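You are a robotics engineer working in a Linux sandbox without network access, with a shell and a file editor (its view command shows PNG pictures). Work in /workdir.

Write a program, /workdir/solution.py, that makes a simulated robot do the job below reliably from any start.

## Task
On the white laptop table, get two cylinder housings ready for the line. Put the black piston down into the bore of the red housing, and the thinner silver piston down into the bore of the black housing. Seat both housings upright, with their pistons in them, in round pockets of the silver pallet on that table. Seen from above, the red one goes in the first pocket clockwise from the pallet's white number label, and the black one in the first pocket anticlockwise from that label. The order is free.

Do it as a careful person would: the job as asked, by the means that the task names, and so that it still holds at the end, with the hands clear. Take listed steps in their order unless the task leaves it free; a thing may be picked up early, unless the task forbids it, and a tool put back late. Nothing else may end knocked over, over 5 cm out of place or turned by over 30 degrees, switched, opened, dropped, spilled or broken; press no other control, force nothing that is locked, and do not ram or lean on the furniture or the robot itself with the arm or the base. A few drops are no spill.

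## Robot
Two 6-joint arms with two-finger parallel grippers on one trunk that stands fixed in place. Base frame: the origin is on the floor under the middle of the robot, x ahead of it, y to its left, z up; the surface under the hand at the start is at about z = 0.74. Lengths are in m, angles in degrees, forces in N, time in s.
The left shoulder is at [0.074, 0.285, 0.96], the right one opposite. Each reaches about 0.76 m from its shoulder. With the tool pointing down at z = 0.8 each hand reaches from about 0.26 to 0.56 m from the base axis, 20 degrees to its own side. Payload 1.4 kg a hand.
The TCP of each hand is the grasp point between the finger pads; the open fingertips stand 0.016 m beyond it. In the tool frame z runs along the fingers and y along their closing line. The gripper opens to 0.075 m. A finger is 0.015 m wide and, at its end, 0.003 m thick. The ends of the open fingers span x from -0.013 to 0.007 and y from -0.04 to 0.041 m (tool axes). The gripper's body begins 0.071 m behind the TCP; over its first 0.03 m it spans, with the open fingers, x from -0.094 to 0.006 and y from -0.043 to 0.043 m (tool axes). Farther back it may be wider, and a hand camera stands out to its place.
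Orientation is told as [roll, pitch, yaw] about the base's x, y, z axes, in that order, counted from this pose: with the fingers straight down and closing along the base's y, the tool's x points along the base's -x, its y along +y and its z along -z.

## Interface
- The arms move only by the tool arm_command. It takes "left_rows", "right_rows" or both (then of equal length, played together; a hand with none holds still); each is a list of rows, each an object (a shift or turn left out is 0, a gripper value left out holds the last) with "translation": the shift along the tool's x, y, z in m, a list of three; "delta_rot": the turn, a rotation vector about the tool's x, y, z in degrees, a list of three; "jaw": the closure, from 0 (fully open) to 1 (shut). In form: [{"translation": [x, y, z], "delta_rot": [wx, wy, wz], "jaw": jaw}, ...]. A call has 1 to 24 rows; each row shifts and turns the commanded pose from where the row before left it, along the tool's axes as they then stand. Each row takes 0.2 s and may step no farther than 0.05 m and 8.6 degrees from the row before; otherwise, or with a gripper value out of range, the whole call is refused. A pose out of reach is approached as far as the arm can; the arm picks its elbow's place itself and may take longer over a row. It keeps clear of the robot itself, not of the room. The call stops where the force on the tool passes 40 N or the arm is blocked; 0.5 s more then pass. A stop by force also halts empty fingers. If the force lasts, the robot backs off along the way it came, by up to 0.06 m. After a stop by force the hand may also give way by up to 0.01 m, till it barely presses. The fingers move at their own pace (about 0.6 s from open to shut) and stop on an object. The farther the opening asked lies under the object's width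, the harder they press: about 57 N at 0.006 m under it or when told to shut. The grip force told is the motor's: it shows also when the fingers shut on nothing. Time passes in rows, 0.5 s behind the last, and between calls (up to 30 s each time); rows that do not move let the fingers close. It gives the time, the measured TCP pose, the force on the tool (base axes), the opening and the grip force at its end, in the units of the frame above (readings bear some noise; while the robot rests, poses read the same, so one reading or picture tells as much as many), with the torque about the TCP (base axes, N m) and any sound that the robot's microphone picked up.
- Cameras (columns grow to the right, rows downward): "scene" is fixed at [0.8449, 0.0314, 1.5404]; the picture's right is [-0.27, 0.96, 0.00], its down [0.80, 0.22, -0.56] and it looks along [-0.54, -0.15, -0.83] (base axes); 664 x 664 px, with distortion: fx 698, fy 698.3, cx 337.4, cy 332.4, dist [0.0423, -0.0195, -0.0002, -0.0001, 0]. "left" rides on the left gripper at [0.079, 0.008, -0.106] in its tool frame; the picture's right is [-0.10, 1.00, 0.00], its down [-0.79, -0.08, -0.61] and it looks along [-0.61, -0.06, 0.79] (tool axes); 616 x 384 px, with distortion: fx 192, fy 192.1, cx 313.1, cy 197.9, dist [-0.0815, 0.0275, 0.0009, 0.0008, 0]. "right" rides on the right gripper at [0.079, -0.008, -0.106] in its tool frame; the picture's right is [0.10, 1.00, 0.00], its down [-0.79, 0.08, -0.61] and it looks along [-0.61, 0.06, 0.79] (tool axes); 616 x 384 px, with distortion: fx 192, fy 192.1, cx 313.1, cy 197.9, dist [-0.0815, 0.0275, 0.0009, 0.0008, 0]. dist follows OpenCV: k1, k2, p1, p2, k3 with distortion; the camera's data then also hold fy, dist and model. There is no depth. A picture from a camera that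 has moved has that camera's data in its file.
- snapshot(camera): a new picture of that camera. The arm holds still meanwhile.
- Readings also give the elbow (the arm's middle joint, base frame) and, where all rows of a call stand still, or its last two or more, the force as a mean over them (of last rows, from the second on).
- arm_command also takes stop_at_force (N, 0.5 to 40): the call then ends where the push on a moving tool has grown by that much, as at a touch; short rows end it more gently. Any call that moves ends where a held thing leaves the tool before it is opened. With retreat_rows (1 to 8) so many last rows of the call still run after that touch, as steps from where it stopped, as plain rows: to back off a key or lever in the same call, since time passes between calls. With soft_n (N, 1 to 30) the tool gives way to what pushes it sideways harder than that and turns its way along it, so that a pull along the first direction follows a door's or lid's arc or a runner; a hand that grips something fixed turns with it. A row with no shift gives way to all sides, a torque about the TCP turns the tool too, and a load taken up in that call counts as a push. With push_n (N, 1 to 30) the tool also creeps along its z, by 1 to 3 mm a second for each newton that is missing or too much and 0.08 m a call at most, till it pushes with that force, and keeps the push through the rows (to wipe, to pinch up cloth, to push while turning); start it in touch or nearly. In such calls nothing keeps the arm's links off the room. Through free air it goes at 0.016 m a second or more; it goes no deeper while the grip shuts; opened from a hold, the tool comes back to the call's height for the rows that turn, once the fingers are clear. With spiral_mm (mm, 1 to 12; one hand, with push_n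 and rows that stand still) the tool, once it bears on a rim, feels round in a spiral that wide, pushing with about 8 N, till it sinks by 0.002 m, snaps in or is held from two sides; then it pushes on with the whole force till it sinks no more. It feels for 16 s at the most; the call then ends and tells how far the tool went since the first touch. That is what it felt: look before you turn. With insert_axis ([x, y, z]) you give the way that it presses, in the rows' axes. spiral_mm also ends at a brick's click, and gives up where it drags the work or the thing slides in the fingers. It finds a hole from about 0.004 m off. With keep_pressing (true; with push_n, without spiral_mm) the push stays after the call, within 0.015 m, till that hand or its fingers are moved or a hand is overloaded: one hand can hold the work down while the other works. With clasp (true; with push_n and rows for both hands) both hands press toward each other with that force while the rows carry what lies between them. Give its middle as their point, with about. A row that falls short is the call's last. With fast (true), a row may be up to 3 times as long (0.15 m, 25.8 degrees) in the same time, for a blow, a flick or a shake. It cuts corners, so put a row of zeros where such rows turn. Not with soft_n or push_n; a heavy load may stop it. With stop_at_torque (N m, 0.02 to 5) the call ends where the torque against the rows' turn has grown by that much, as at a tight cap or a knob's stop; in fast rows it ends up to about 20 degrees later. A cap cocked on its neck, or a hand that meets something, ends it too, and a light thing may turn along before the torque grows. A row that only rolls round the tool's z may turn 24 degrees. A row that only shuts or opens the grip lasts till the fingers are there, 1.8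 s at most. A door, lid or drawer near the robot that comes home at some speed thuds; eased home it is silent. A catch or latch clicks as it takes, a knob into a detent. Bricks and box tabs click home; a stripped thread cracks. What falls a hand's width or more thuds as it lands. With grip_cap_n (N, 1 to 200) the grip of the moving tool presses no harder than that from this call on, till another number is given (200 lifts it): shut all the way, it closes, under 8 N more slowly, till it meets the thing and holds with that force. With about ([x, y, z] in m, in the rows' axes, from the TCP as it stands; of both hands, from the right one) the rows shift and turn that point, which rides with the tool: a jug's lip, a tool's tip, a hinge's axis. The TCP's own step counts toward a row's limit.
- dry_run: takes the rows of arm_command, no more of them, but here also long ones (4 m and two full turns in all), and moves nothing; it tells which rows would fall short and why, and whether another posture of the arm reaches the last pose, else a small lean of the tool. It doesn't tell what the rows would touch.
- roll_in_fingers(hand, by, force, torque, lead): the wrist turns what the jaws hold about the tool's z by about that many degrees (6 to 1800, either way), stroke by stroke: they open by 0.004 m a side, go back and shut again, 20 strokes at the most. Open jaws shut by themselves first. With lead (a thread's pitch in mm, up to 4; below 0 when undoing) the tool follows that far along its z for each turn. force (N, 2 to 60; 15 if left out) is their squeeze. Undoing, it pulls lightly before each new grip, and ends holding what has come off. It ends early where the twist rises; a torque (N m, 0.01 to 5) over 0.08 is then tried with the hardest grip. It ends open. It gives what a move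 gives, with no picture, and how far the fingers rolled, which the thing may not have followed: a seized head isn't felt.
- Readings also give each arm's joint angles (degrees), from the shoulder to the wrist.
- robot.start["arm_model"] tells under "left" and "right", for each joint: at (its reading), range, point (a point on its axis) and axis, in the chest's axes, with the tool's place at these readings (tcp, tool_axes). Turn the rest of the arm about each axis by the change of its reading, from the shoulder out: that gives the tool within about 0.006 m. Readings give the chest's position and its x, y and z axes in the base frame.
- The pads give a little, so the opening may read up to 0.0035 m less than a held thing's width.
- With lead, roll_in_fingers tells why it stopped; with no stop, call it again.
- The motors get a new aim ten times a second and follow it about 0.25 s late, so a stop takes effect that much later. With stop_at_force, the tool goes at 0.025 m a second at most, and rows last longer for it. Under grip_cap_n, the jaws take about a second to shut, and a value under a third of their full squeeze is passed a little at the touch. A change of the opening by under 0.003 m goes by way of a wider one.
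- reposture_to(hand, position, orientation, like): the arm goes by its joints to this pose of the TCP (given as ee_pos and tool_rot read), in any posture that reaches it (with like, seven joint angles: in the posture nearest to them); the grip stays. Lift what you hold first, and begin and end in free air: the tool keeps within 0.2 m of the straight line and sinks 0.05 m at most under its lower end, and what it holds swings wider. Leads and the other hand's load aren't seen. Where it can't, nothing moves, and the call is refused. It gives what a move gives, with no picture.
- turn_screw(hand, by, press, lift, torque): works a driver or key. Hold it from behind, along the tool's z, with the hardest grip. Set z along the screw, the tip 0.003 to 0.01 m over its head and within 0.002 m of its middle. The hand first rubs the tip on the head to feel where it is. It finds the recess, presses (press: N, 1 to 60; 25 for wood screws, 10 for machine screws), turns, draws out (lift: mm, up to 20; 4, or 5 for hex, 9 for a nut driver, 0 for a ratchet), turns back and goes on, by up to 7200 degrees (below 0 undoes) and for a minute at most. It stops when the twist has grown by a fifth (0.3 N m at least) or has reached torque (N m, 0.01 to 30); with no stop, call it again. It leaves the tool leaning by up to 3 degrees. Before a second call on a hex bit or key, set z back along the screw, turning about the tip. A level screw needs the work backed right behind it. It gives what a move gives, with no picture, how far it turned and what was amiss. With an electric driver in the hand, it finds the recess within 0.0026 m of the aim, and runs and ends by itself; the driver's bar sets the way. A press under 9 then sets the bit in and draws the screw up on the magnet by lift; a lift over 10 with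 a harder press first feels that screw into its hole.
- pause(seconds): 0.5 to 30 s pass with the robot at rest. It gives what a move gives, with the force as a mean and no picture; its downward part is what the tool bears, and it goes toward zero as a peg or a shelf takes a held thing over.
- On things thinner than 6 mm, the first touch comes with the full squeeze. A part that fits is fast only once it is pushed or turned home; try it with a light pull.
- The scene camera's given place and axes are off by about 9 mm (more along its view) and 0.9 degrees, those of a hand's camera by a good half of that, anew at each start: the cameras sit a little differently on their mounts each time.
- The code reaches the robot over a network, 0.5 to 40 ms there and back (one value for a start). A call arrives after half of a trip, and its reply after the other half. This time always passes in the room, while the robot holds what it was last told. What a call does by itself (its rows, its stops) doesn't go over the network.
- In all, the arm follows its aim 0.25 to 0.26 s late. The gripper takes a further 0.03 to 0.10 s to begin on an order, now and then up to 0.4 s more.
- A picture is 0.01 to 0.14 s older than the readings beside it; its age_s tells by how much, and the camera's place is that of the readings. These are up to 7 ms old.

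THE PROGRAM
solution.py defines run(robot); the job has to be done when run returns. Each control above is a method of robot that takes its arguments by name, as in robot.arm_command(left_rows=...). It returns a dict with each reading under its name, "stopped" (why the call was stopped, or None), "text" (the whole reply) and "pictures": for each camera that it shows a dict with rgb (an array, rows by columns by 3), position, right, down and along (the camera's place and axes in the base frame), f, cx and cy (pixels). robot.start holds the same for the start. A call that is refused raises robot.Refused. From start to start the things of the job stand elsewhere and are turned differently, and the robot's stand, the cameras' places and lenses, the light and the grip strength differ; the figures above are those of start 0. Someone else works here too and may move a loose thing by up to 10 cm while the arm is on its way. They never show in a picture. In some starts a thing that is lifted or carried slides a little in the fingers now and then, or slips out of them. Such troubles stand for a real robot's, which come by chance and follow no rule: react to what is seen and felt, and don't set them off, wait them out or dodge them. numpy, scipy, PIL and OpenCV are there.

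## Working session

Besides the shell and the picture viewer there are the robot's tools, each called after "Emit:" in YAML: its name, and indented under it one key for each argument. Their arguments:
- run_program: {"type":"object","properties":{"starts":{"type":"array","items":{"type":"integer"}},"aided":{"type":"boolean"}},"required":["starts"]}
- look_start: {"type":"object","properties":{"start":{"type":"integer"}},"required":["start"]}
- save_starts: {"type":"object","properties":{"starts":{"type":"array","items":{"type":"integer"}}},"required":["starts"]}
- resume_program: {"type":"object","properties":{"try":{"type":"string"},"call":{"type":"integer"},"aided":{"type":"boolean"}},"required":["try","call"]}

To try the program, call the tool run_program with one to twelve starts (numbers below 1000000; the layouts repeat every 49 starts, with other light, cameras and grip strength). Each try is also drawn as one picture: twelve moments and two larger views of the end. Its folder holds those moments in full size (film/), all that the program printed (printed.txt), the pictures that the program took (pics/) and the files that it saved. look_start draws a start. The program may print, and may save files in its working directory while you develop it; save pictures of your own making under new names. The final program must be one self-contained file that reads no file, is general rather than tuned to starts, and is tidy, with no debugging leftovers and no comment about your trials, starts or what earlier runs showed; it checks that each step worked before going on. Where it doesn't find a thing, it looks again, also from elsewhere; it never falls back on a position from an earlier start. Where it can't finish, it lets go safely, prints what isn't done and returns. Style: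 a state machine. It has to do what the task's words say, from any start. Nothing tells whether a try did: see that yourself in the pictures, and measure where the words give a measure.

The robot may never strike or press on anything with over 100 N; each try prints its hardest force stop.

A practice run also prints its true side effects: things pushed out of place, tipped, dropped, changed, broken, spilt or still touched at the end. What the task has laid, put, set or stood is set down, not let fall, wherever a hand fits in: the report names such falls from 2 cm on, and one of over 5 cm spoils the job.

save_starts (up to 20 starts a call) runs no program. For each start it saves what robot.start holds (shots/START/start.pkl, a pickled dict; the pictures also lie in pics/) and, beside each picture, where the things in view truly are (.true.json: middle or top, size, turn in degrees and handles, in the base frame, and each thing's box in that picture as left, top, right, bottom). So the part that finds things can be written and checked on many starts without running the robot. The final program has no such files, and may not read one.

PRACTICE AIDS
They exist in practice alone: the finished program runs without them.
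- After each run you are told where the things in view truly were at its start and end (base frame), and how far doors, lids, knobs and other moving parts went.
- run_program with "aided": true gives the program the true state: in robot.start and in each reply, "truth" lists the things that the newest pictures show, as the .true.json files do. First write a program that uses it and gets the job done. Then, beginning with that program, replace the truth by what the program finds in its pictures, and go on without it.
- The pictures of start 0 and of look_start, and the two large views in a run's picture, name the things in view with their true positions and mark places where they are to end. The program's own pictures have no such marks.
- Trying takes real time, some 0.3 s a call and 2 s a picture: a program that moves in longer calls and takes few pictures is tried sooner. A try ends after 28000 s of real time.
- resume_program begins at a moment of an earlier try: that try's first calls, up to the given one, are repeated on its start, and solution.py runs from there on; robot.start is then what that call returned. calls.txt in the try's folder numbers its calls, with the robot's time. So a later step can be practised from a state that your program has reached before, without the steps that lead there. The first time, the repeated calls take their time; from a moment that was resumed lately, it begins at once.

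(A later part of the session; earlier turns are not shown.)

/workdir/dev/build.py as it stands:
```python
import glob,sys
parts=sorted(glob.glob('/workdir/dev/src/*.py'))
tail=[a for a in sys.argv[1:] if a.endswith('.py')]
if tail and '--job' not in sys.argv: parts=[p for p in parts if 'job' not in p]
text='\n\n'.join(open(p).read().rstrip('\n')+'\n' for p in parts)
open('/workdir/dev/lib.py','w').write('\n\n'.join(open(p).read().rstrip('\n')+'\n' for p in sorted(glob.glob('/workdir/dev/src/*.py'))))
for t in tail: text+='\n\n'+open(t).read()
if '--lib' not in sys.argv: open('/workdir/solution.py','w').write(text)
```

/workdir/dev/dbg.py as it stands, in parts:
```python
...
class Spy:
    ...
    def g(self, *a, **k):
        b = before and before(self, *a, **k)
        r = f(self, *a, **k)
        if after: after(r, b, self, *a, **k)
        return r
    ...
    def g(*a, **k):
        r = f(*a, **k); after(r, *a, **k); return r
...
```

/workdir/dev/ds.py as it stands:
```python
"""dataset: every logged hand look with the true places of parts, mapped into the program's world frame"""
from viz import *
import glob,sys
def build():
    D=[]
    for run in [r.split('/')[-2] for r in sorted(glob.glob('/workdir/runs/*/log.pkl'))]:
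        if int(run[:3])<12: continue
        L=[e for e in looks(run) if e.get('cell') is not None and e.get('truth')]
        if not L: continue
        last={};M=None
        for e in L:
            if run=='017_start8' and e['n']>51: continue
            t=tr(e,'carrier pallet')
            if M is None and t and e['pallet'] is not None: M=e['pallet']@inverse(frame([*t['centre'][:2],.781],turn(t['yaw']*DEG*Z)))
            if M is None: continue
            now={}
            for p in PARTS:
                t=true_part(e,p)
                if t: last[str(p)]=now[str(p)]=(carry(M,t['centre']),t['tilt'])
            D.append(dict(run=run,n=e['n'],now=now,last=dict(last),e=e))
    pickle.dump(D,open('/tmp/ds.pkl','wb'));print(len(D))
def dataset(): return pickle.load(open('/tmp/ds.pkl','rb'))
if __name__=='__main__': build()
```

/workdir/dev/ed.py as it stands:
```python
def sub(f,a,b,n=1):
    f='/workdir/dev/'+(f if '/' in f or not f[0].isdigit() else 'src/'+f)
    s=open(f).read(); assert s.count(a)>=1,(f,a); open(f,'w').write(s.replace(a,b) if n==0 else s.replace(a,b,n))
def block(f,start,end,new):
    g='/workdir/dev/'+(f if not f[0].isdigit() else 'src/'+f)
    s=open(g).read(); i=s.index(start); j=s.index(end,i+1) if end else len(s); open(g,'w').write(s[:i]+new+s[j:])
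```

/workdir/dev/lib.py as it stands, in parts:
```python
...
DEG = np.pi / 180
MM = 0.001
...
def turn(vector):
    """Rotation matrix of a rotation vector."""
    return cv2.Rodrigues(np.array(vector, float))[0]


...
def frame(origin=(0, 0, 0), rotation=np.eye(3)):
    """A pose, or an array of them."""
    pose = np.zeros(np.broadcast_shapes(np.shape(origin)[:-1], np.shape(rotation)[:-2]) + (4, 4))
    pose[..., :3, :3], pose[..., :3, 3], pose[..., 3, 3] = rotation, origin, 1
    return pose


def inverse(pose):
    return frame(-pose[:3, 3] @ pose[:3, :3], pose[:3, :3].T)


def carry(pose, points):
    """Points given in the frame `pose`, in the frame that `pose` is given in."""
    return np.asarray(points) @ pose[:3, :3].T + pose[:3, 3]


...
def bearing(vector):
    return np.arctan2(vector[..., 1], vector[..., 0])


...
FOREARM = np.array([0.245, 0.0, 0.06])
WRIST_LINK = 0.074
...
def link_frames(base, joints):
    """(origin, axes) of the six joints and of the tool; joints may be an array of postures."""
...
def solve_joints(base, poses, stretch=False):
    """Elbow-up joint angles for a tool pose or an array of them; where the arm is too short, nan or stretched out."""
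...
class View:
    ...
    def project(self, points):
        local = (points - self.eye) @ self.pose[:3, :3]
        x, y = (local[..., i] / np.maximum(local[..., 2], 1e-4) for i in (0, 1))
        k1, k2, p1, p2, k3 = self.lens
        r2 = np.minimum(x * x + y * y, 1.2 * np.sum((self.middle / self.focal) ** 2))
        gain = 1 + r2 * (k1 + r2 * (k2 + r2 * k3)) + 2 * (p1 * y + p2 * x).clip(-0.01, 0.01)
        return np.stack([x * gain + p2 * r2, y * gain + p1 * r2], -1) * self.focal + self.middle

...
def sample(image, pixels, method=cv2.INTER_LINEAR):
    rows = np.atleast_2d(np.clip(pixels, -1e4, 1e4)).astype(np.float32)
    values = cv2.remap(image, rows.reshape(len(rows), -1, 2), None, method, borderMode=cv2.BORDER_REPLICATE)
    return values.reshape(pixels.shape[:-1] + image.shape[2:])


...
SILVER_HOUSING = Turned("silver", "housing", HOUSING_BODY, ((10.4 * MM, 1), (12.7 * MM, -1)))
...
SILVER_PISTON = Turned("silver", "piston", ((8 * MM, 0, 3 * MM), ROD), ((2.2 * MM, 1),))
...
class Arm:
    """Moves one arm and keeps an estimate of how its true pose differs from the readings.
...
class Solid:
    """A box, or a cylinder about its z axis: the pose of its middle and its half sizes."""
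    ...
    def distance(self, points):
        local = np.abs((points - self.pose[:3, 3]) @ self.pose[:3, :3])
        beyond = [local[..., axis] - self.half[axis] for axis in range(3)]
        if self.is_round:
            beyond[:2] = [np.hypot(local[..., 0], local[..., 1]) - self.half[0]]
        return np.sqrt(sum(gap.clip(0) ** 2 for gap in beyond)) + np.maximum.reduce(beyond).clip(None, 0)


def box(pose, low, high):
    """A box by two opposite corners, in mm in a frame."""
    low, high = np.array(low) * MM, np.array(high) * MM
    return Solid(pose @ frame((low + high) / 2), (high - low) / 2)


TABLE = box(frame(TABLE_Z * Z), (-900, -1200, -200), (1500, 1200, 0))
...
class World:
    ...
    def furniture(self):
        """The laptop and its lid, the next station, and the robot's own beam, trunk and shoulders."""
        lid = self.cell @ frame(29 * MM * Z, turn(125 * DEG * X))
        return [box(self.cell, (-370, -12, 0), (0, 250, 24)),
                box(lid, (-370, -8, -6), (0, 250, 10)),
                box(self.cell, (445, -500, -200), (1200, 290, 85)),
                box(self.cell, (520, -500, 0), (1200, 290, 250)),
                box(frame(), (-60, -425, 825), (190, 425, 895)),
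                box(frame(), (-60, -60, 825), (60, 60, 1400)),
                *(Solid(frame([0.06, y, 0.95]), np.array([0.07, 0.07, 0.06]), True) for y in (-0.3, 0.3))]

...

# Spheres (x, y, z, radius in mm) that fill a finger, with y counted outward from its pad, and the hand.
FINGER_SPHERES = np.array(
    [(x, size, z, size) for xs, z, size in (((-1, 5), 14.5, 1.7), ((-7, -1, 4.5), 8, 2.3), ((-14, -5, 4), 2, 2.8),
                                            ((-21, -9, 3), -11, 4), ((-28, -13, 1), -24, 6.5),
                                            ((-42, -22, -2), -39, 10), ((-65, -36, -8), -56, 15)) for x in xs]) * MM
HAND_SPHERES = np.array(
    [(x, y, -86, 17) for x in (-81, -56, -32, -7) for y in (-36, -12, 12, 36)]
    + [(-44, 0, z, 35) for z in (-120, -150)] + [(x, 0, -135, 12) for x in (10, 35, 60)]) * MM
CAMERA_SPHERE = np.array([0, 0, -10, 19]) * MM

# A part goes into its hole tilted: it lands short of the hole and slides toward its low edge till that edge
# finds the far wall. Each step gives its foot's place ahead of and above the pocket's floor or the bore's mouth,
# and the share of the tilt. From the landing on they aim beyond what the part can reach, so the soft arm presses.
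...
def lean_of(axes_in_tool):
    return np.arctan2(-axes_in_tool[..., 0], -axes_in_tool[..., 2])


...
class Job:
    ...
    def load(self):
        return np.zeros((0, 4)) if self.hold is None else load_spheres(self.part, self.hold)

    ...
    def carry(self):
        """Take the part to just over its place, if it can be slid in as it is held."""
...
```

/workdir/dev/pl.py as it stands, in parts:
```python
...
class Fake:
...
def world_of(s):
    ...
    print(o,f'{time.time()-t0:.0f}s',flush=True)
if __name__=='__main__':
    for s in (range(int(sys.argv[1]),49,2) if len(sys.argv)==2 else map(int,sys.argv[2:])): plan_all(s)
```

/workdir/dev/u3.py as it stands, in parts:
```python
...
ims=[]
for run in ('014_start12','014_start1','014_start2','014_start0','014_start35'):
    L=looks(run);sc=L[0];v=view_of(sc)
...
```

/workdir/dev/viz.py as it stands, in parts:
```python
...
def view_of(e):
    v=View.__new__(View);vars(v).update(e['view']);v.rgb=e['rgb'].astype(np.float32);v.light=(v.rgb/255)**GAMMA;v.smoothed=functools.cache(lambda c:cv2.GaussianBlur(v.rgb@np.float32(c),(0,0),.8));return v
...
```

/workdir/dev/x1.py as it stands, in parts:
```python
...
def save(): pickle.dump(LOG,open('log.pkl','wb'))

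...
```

View /tmp/a.png

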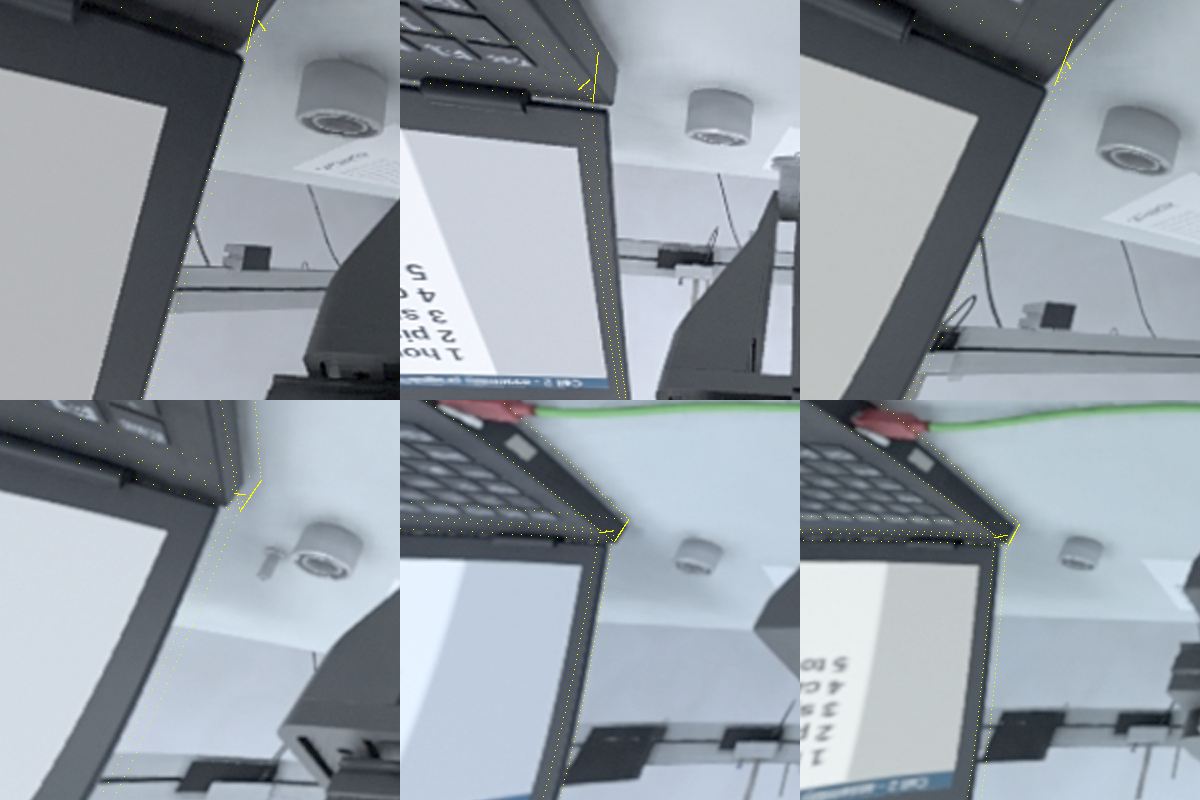

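```bash
cd /workdir/dev; python - <<'E'
from ed import *
block('60_plan.py','# Spheres (x, y, z','# A part goes into','''# Spheres (x, y, z, radius in mm) that fill a finger, with y counted outward from its pad, and the hand.
FINGER_SPHERES = np.array(
    [(x, size, z, size) for xs, z, size in (((-1, 5), 14.5, 1.7), ((-7, -1, 4.5), 8, 2.3), ((-16, -6, 4), 0, 2.8),
                                            ((-25, -11, 3), -11, 4), ((-35, -16, 2), -24, 5.5), ((-49, -24, 0), -39, 8),
                                            ((-84, -62, -32, -2), -57, 11)) for x in xs]) * MM
HAND_SPHERES = np.array(
    [(x, y, -77, 11) for x in (-83, -63, -43, -23, -3) for y in (-33, -11, 11, 33) if abs(y) > 20 or abs(x + 43) > 30]
    + [(x, y, z, 3) for x in (-91, 4) for y in (-40, 40) for z in (-73, -84)]
    + [(-44, 0, z, 31) for z in (-105, -130)] + [(-80, 0, -96, 17)] + [(x, 0, -124, 7) for x in range(0, 75, 15)]) * MM
CAMERA_SPHERE = np.array([0, 0, -18, 19]) * MM

''')
sub('55_world.py','box(lid, (-370, -8, -6), (0, 250, 10))','box(lid, (-370, -4, -3), (0, 250, 7))')
E
python build.py --lib; grep -n "range" ../start0/pics/*.json | head -2; python - <<'E'
from common import *
for j in load(0)['arm_model']['right']['range']: print(j,end=' ')
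E
cat > g5.py <<'E'
from pl import *
import lib
from scipy.spatial.transform import Rotation as Ro
LOW=np.array([-140,-85,26,-88,-86,-118])*DEG;HIGH=np.array([140,115,170,88,86,118])*DEG
def gaps(A,solids,post,opening):
    links=link_frames(A.base,post)
    fingers = [(FINGER_SPHERES + [0, opening / 2, 0, 0]) * [1, side, 1, 1] for side in (-1, 1)]
    camera = np.r_[carry(A.mount, CAMERA_SPHERE[:3]), CAMERA_SPHERE[3]]
    forearm = [(x, 0, FOREARM[2], 0.038) for x in np.linspace(0, FOREARM[0], 9)]
    wrist = [(0, 0, 0, 0.042)] + [(WRIST_LINK, 0, z, 0.036) for z in (0, 0.03, 0.058)]
    groups={'fing':(links[-1],np.vstack(fingers)),'body':(links[-1],HAND_SPHERES),'cam':(links[-1],camera[None]),'fore':(links[2],np.array(forearm)),'wrist':(links[3],np.array(wrist))}
    return {k:np.array([(s.distance(o[:,None]+sp[:,:3]@ax.swapaxes(1,2))-sp[:,3]).min(1) for s in solids]) for k,((o,ax),sp) in groups.items()}
def tools(pose,Rs,px,bite,below=4*MM): return frame(carry(pose,(24*MM-below)*Z)-Rs@np.array([px,0,16*MM-bite]),Rs)
if __name__=='__main__':
  rng=np.random.default_rng(0);R0=Ro.random(200000,random_state=0).as_matrix();R0=R0[R0[:,2,2]<-.05]
  for s in map(int,sys.argv[1:]):
    W=world_of(s);R=Fake(s);A=Arm(R,'left' if s==38 else 'right');part=SILVER_PISTON;pose=W.parts[part]
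    F=W.furniture();solids=[TABLE,F[0],F[1],Solid(W.parts[SILVER_HOUSING]@frame(.0125*Z),np.array([.02,.02,.0125]),True)];names=['table','base','lid','sh']
    print(s,(carry(inverse(W.cell),pose[:3,3])/MM).round())
    for lim in (8,16,25,35,45):
        Rs=R0
        for it in range(5):
            Rs=Rs[np.abs(Rs[:,2,1])<np.sin(lim*DEG)];T=tools(pose,Rs,0,4*MM);q=solve_joints(A.base,T);ok=((q>LOW)&(q<HIGH)).all(1);q,T,Rs=q[ok],T[ok],Rs[ok]
            if not len(q): break
            G=gaps(A,solids,q,.02);m=np.min([g.min(0)-(.004 if k in('fore','wrist') else 0) for k,g in G.items()],0);top=np.argsort(-m)[:30];i=top[0]
            Rs=np.r_[Rs[top],(Ro.from_rotvec(rng.normal(0,.05/(it+1),(1500,3))).as_matrix()@np.repeat(Rs[top],50,0)[:1500] if len(top)==30 else Rs[top])]
        if not len(q): print('  none');continue
        z=T[i,:3,2]@W.cell[:3,:3]
        print(f'  skew {np.arcsin(T[i,2,1])/DEG:.0f} lean {lean_of(T[i,2,:3])/DEG:.0f} gap {m[i]/MM:.0f} tilt {np.arccos(-z[2])/DEG:.0f} toward {bearing(z)/DEG:.0f} q',(q[i]/DEG).round(),{k:(names[int(g[:,i].argmin())],int(g[:,i].min()/MM)) for k,g in G.items() if g[:,i].min()<m[i]+.006},'cam',(carry(inverse(W.cell),(T[i]@A.mount)[:3,3])/MM).round(),flush=True)
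E
export OMP_NUM_THREADS=1; (python g5.py 5 17 38 8 > /tmp/o1 2>&1 & python g5.py 42 43 47 44 > /tmp/o2 2>&1; wait); cat /tmp/o1 /tmp/o2
```

```text
[-148.0, 173.0] [-88.0, 118.0] [0.0, 0.0] [2.0, 175.0] [-88.0, 88.0] [2.0, 178.0] [-118.0, 118.0] 5 [-31. -41.   0.]
  skew 8 lean -31 gap -7 tilt 31 toward -173 q [ -6.  78.  38.  83.  26. -67.] {'fing': ('lid', -6)} cam [-30. -68. 159.]
  skew 9 lean -34 gap -7 tilt 35 toward -171 q [ -5.  81.  34.  86.  29. -67.] {'fing': ('lid', -6)} cam [-19. -67. 159.]
  skew -25 lean -32 gap -6 tilt 40 toward -158 q [ -5.  85.  26.  85.  37. -23.] {'fing': ('lid', -5)} cam [-23.  12. 152.]
  skew -35 lean -40 gap -4 tilt 51 toward -152 q [ -2.  88.  27.  84.  48. -18.] {'fing': ('lid', -4), 'body': ('table', 0)} cam [ -7.  31. 140.]
  skew -36 lean -40 gap -4 tilt 52 toward -151 q [ -2.  86.  32.  81.  49. -17.] {'fing': ('sh', -4), 'body': ('table', -1)} cam [ -8.  34. 138.]
17 [ -7. -55.   0.]
  skew 0 lean -16 gap 8 tilt 16 toward 154 q [-10.  81.  26.  88.   7. -26.] {'fing': ('sh', 7), 'body': ('lid', 7)} cam [-49. -42. 156.]
  skew 0 lean -16 gap 8 tilt 16 toward 154 q [-10.  81.  26.  88.   7. -26.] {'fing': ('lid', 7), 'body': ('lid', 7)} cam [-49. -43. 156.]
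  skew 0 lean -16 gap 8 tilt 16 toward 154 q [-10.  81.  26.  88.   7. -26.] {'fing': ('sh', 7), 'body': ('lid', 7)} cam [-49. -43. 156.]
  skew -0 lean -16 gap 8 tilt 16 toward 154 q [-10.  80.  27.  88.   7. -26.] {'fing': ('sh', 7), 'body': ('lid', 7)} cam [-49. -42. 156.]
  skew 0 lean -16 gap 8 tilt 16 toward 154 q [-10.  80.  27.  88.   7. -26.] {'fing': ('lid', 7), 'body': ('lid', 7)} cam [-49. -43. 156.]
Traceback (most recent call last):
  File "/workdir/dev/g5.py", line 18, in <module>
    F=W.furniture();solids=[TABLE,F[0],F[1],Solid(W.parts[SILVER_HOUSING]@frame(.0125*Z),np.array([.02,.02,.0125]),True)];names=['table','base','lid','sh']
                                                  ~~~~~~~^^^^^^^^^^^^^^^^
KeyError: Turned(colour='silver', kind='housing', cylinders=((0.019899999999999998, 0, 0.025),), rings=((0.010400000000000001, 1), (0.0127, -1)), foot_sign=1)
42 [ -3. -63.   0.]
  skew -7 lean -12 gap 7 tilt 14 toward -165 q [ -3.  80.  26.  81.  12. -29.] {'fing': ('sh', 7), 'body': ('lid', 7)} cam [-51. -40. 152.]
  skew -7 lean -12 gap 7 tilt 14 toward -165 q [ -3.  79.  27.  81.  12. -29.] {'fing': ('lid', 7), 'body': ('lid', 7)} cam [-51. -40. 152.]
  skew -8 lean -12 gap 7 tilt 14 toward -165 q [ -3.  80.  26.  81.  12. -28.] {'fing': ('sh', 7), 'body': ('lid', 7)} cam [-51. -39. 152.]
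  skew -8 lean -12 gap 7 tilt 14 toward -164 q [ -3.  79.  27.  80.  13. -28.] {'fing': ('sh', 7), 'body': ('lid', 7)} cam [-51. -39. 152.]
  skew -7 lean -12 gap 7 tilt 14 toward -165 q [ -3.  80.  26.  81.  12. -29.] {'fing': ('lid', 7), 'body': ('lid', 7)} cam [-51. -40. 152.]
43 [-20. -78.   0.]
  skew -8 lean -33 gap 0 tilt 34 toward -154 q [ -6.  84.  26.  79.  33. -58.] {'fing': ('lid', 0)} cam [-26. -69. 163.]
  skew -16 lean -28 gap 3 tilt 32 toward -152 q [ -7.  84.  26.  77.  32. -46.] {'fing': ('lid', 2)} cam [-35. -48. 159.]
  skew -25 lean -20 gap 7 tilt 31 toward -148 q [ -9.  83.  26.  75.  31. -28.] {'fing': ('lid', 7), 'body': ('lid', 8)} cam [-39. -19. 149.]
  skew -26 lean -19 gap 8 tilt 32 toward -148 q [ -9.  82.  26.  75.  32. -27.] {'fing': ('sh', 7), 'body': ('lid', 7)} cam [-38. -16. 148.]
  skew -26 lean -19 gap 8 tilt 32 toward -148 q [ -9.  83.  26.  75.  31. -26.] {'fing': ('lid', 7), 'body': ('lid', 7)} cam [-38. -16. 148.]
47 [-31. -77.   0.]
  skew -8 lean -30 gap 9 tilt 31 toward 175 q [ -6.  75.  44.  84.  21. -23.] {'fing': ('sh', 9), 'body': ('lid', 9), 'cam': ('lid', 14)} cam [-36. -62. 162.]
  skew -12 lean -30 gap 13 tilt 32 toward 174 q [ -6.  78.  39.  88.  21. -16.] {'fing': ('table', 13), 'body': ('lid', 13)} cam [-30. -54. 161.]
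  skew -12 lean -30 gap 13 tilt 32 toward 174 q [ -6.  78.  39.  88.  21. -16.] {'fing': ('table', 13), 'body': ('lid', 13)} cam [-30. -54. 161.]
  skew -12 lean -30 gap 13 tilt 32 toward 174 q [ -6.  78.  38.  88.  21. -16.] {'fing': ('table', 13), 'body': ('lid', 13)} cam [-30. -53. 161.]
  skew -12 lean -30 gap 13 tilt 32 toward 174 q [ -6.  78.  39.  87.  21. -16.] {'fing': ('table', 13), 'body': ('lid', 13)} cam [-31. -53. 161.]
44 [ 50. -96.   0.]
  skew -0 lean -0 gap 16 tilt 0 toward 100 q [-12.  62.  58.  60.  -0.  29.] {'fing': ('table', 15), 'body': ('lid', 21), 'wrist': ('lid', 19)} cam [ 34. -19. 138.]
  skew -0 lean -0 gap 16 tilt 0 toward 107 q [-11.  63.  56.  61.  -0.  22.] {'fing': ('table', 15)} cam [ 23. -22. 138.]
  skew -0 lean -0 gap 16 tilt 0 toward 118 q [-11.  63.  55.  61.  -0.  16.] {'fing': ('table', 15)} cam [ 15. -25. 138.]
  skew 0 lean -0 gap 16 tilt 0 toward 107 q [-11.  63.  55.  61.  -0.  16.] {'fing': ('table', 15)} cam [ 15. -25. 138.]
  skew 0 lean -0 gap 16 tilt 0 toward 102 q [-11.  63.  55.  61.  -0.  15.] {'fing': ('table', 15)} cam [ 14. -26. 138.]
```

```bash
cd /workdir/dev
cat > l3.py <<'E'
from ds import *
from PIL import Image
by={(d['run'],d['n']):d for d in dataset()}
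LID=frame(29*MM*Z,turn(125*DEG*X));ims=[]
for k in (('017_start8',4),('017_start31',27),('017_start48',77),('014_start0',19)):
    e=by[k]['e'];v=view_of(e);k=2.2
    a,b=np.meshgrid(np.arange(-110,25,1/k),np.arange(270,-30,-1/k))
    im=sample(v.rgb,v.project(carry(e['cell']@LID,np.stack([a,b,0*a],-1)*MM)),cv2.INTER_CUBIC).clip(0,255);im=(255*(im/255)**.6).astype(np.uint8).copy()
    for g in range(-100,271,20):
        if g<25: x=int((g+110)*k);im[::6,x]=(0,200,255);cv2.putText(im,str(g),(x-12,10),0,.33,(255,255,0),1)
        if g>-30: y=int((270-g)*k);im[y,::6]=(0,200,255);cv2.putText(im,str(g),(0,y),0,.33,(255,255,0),1)
    ims.append(im)
Image.fromarray(np.hstack(ims)).save('/tmp/a.png')
E
python l3.py
```

```text
(no output)
```

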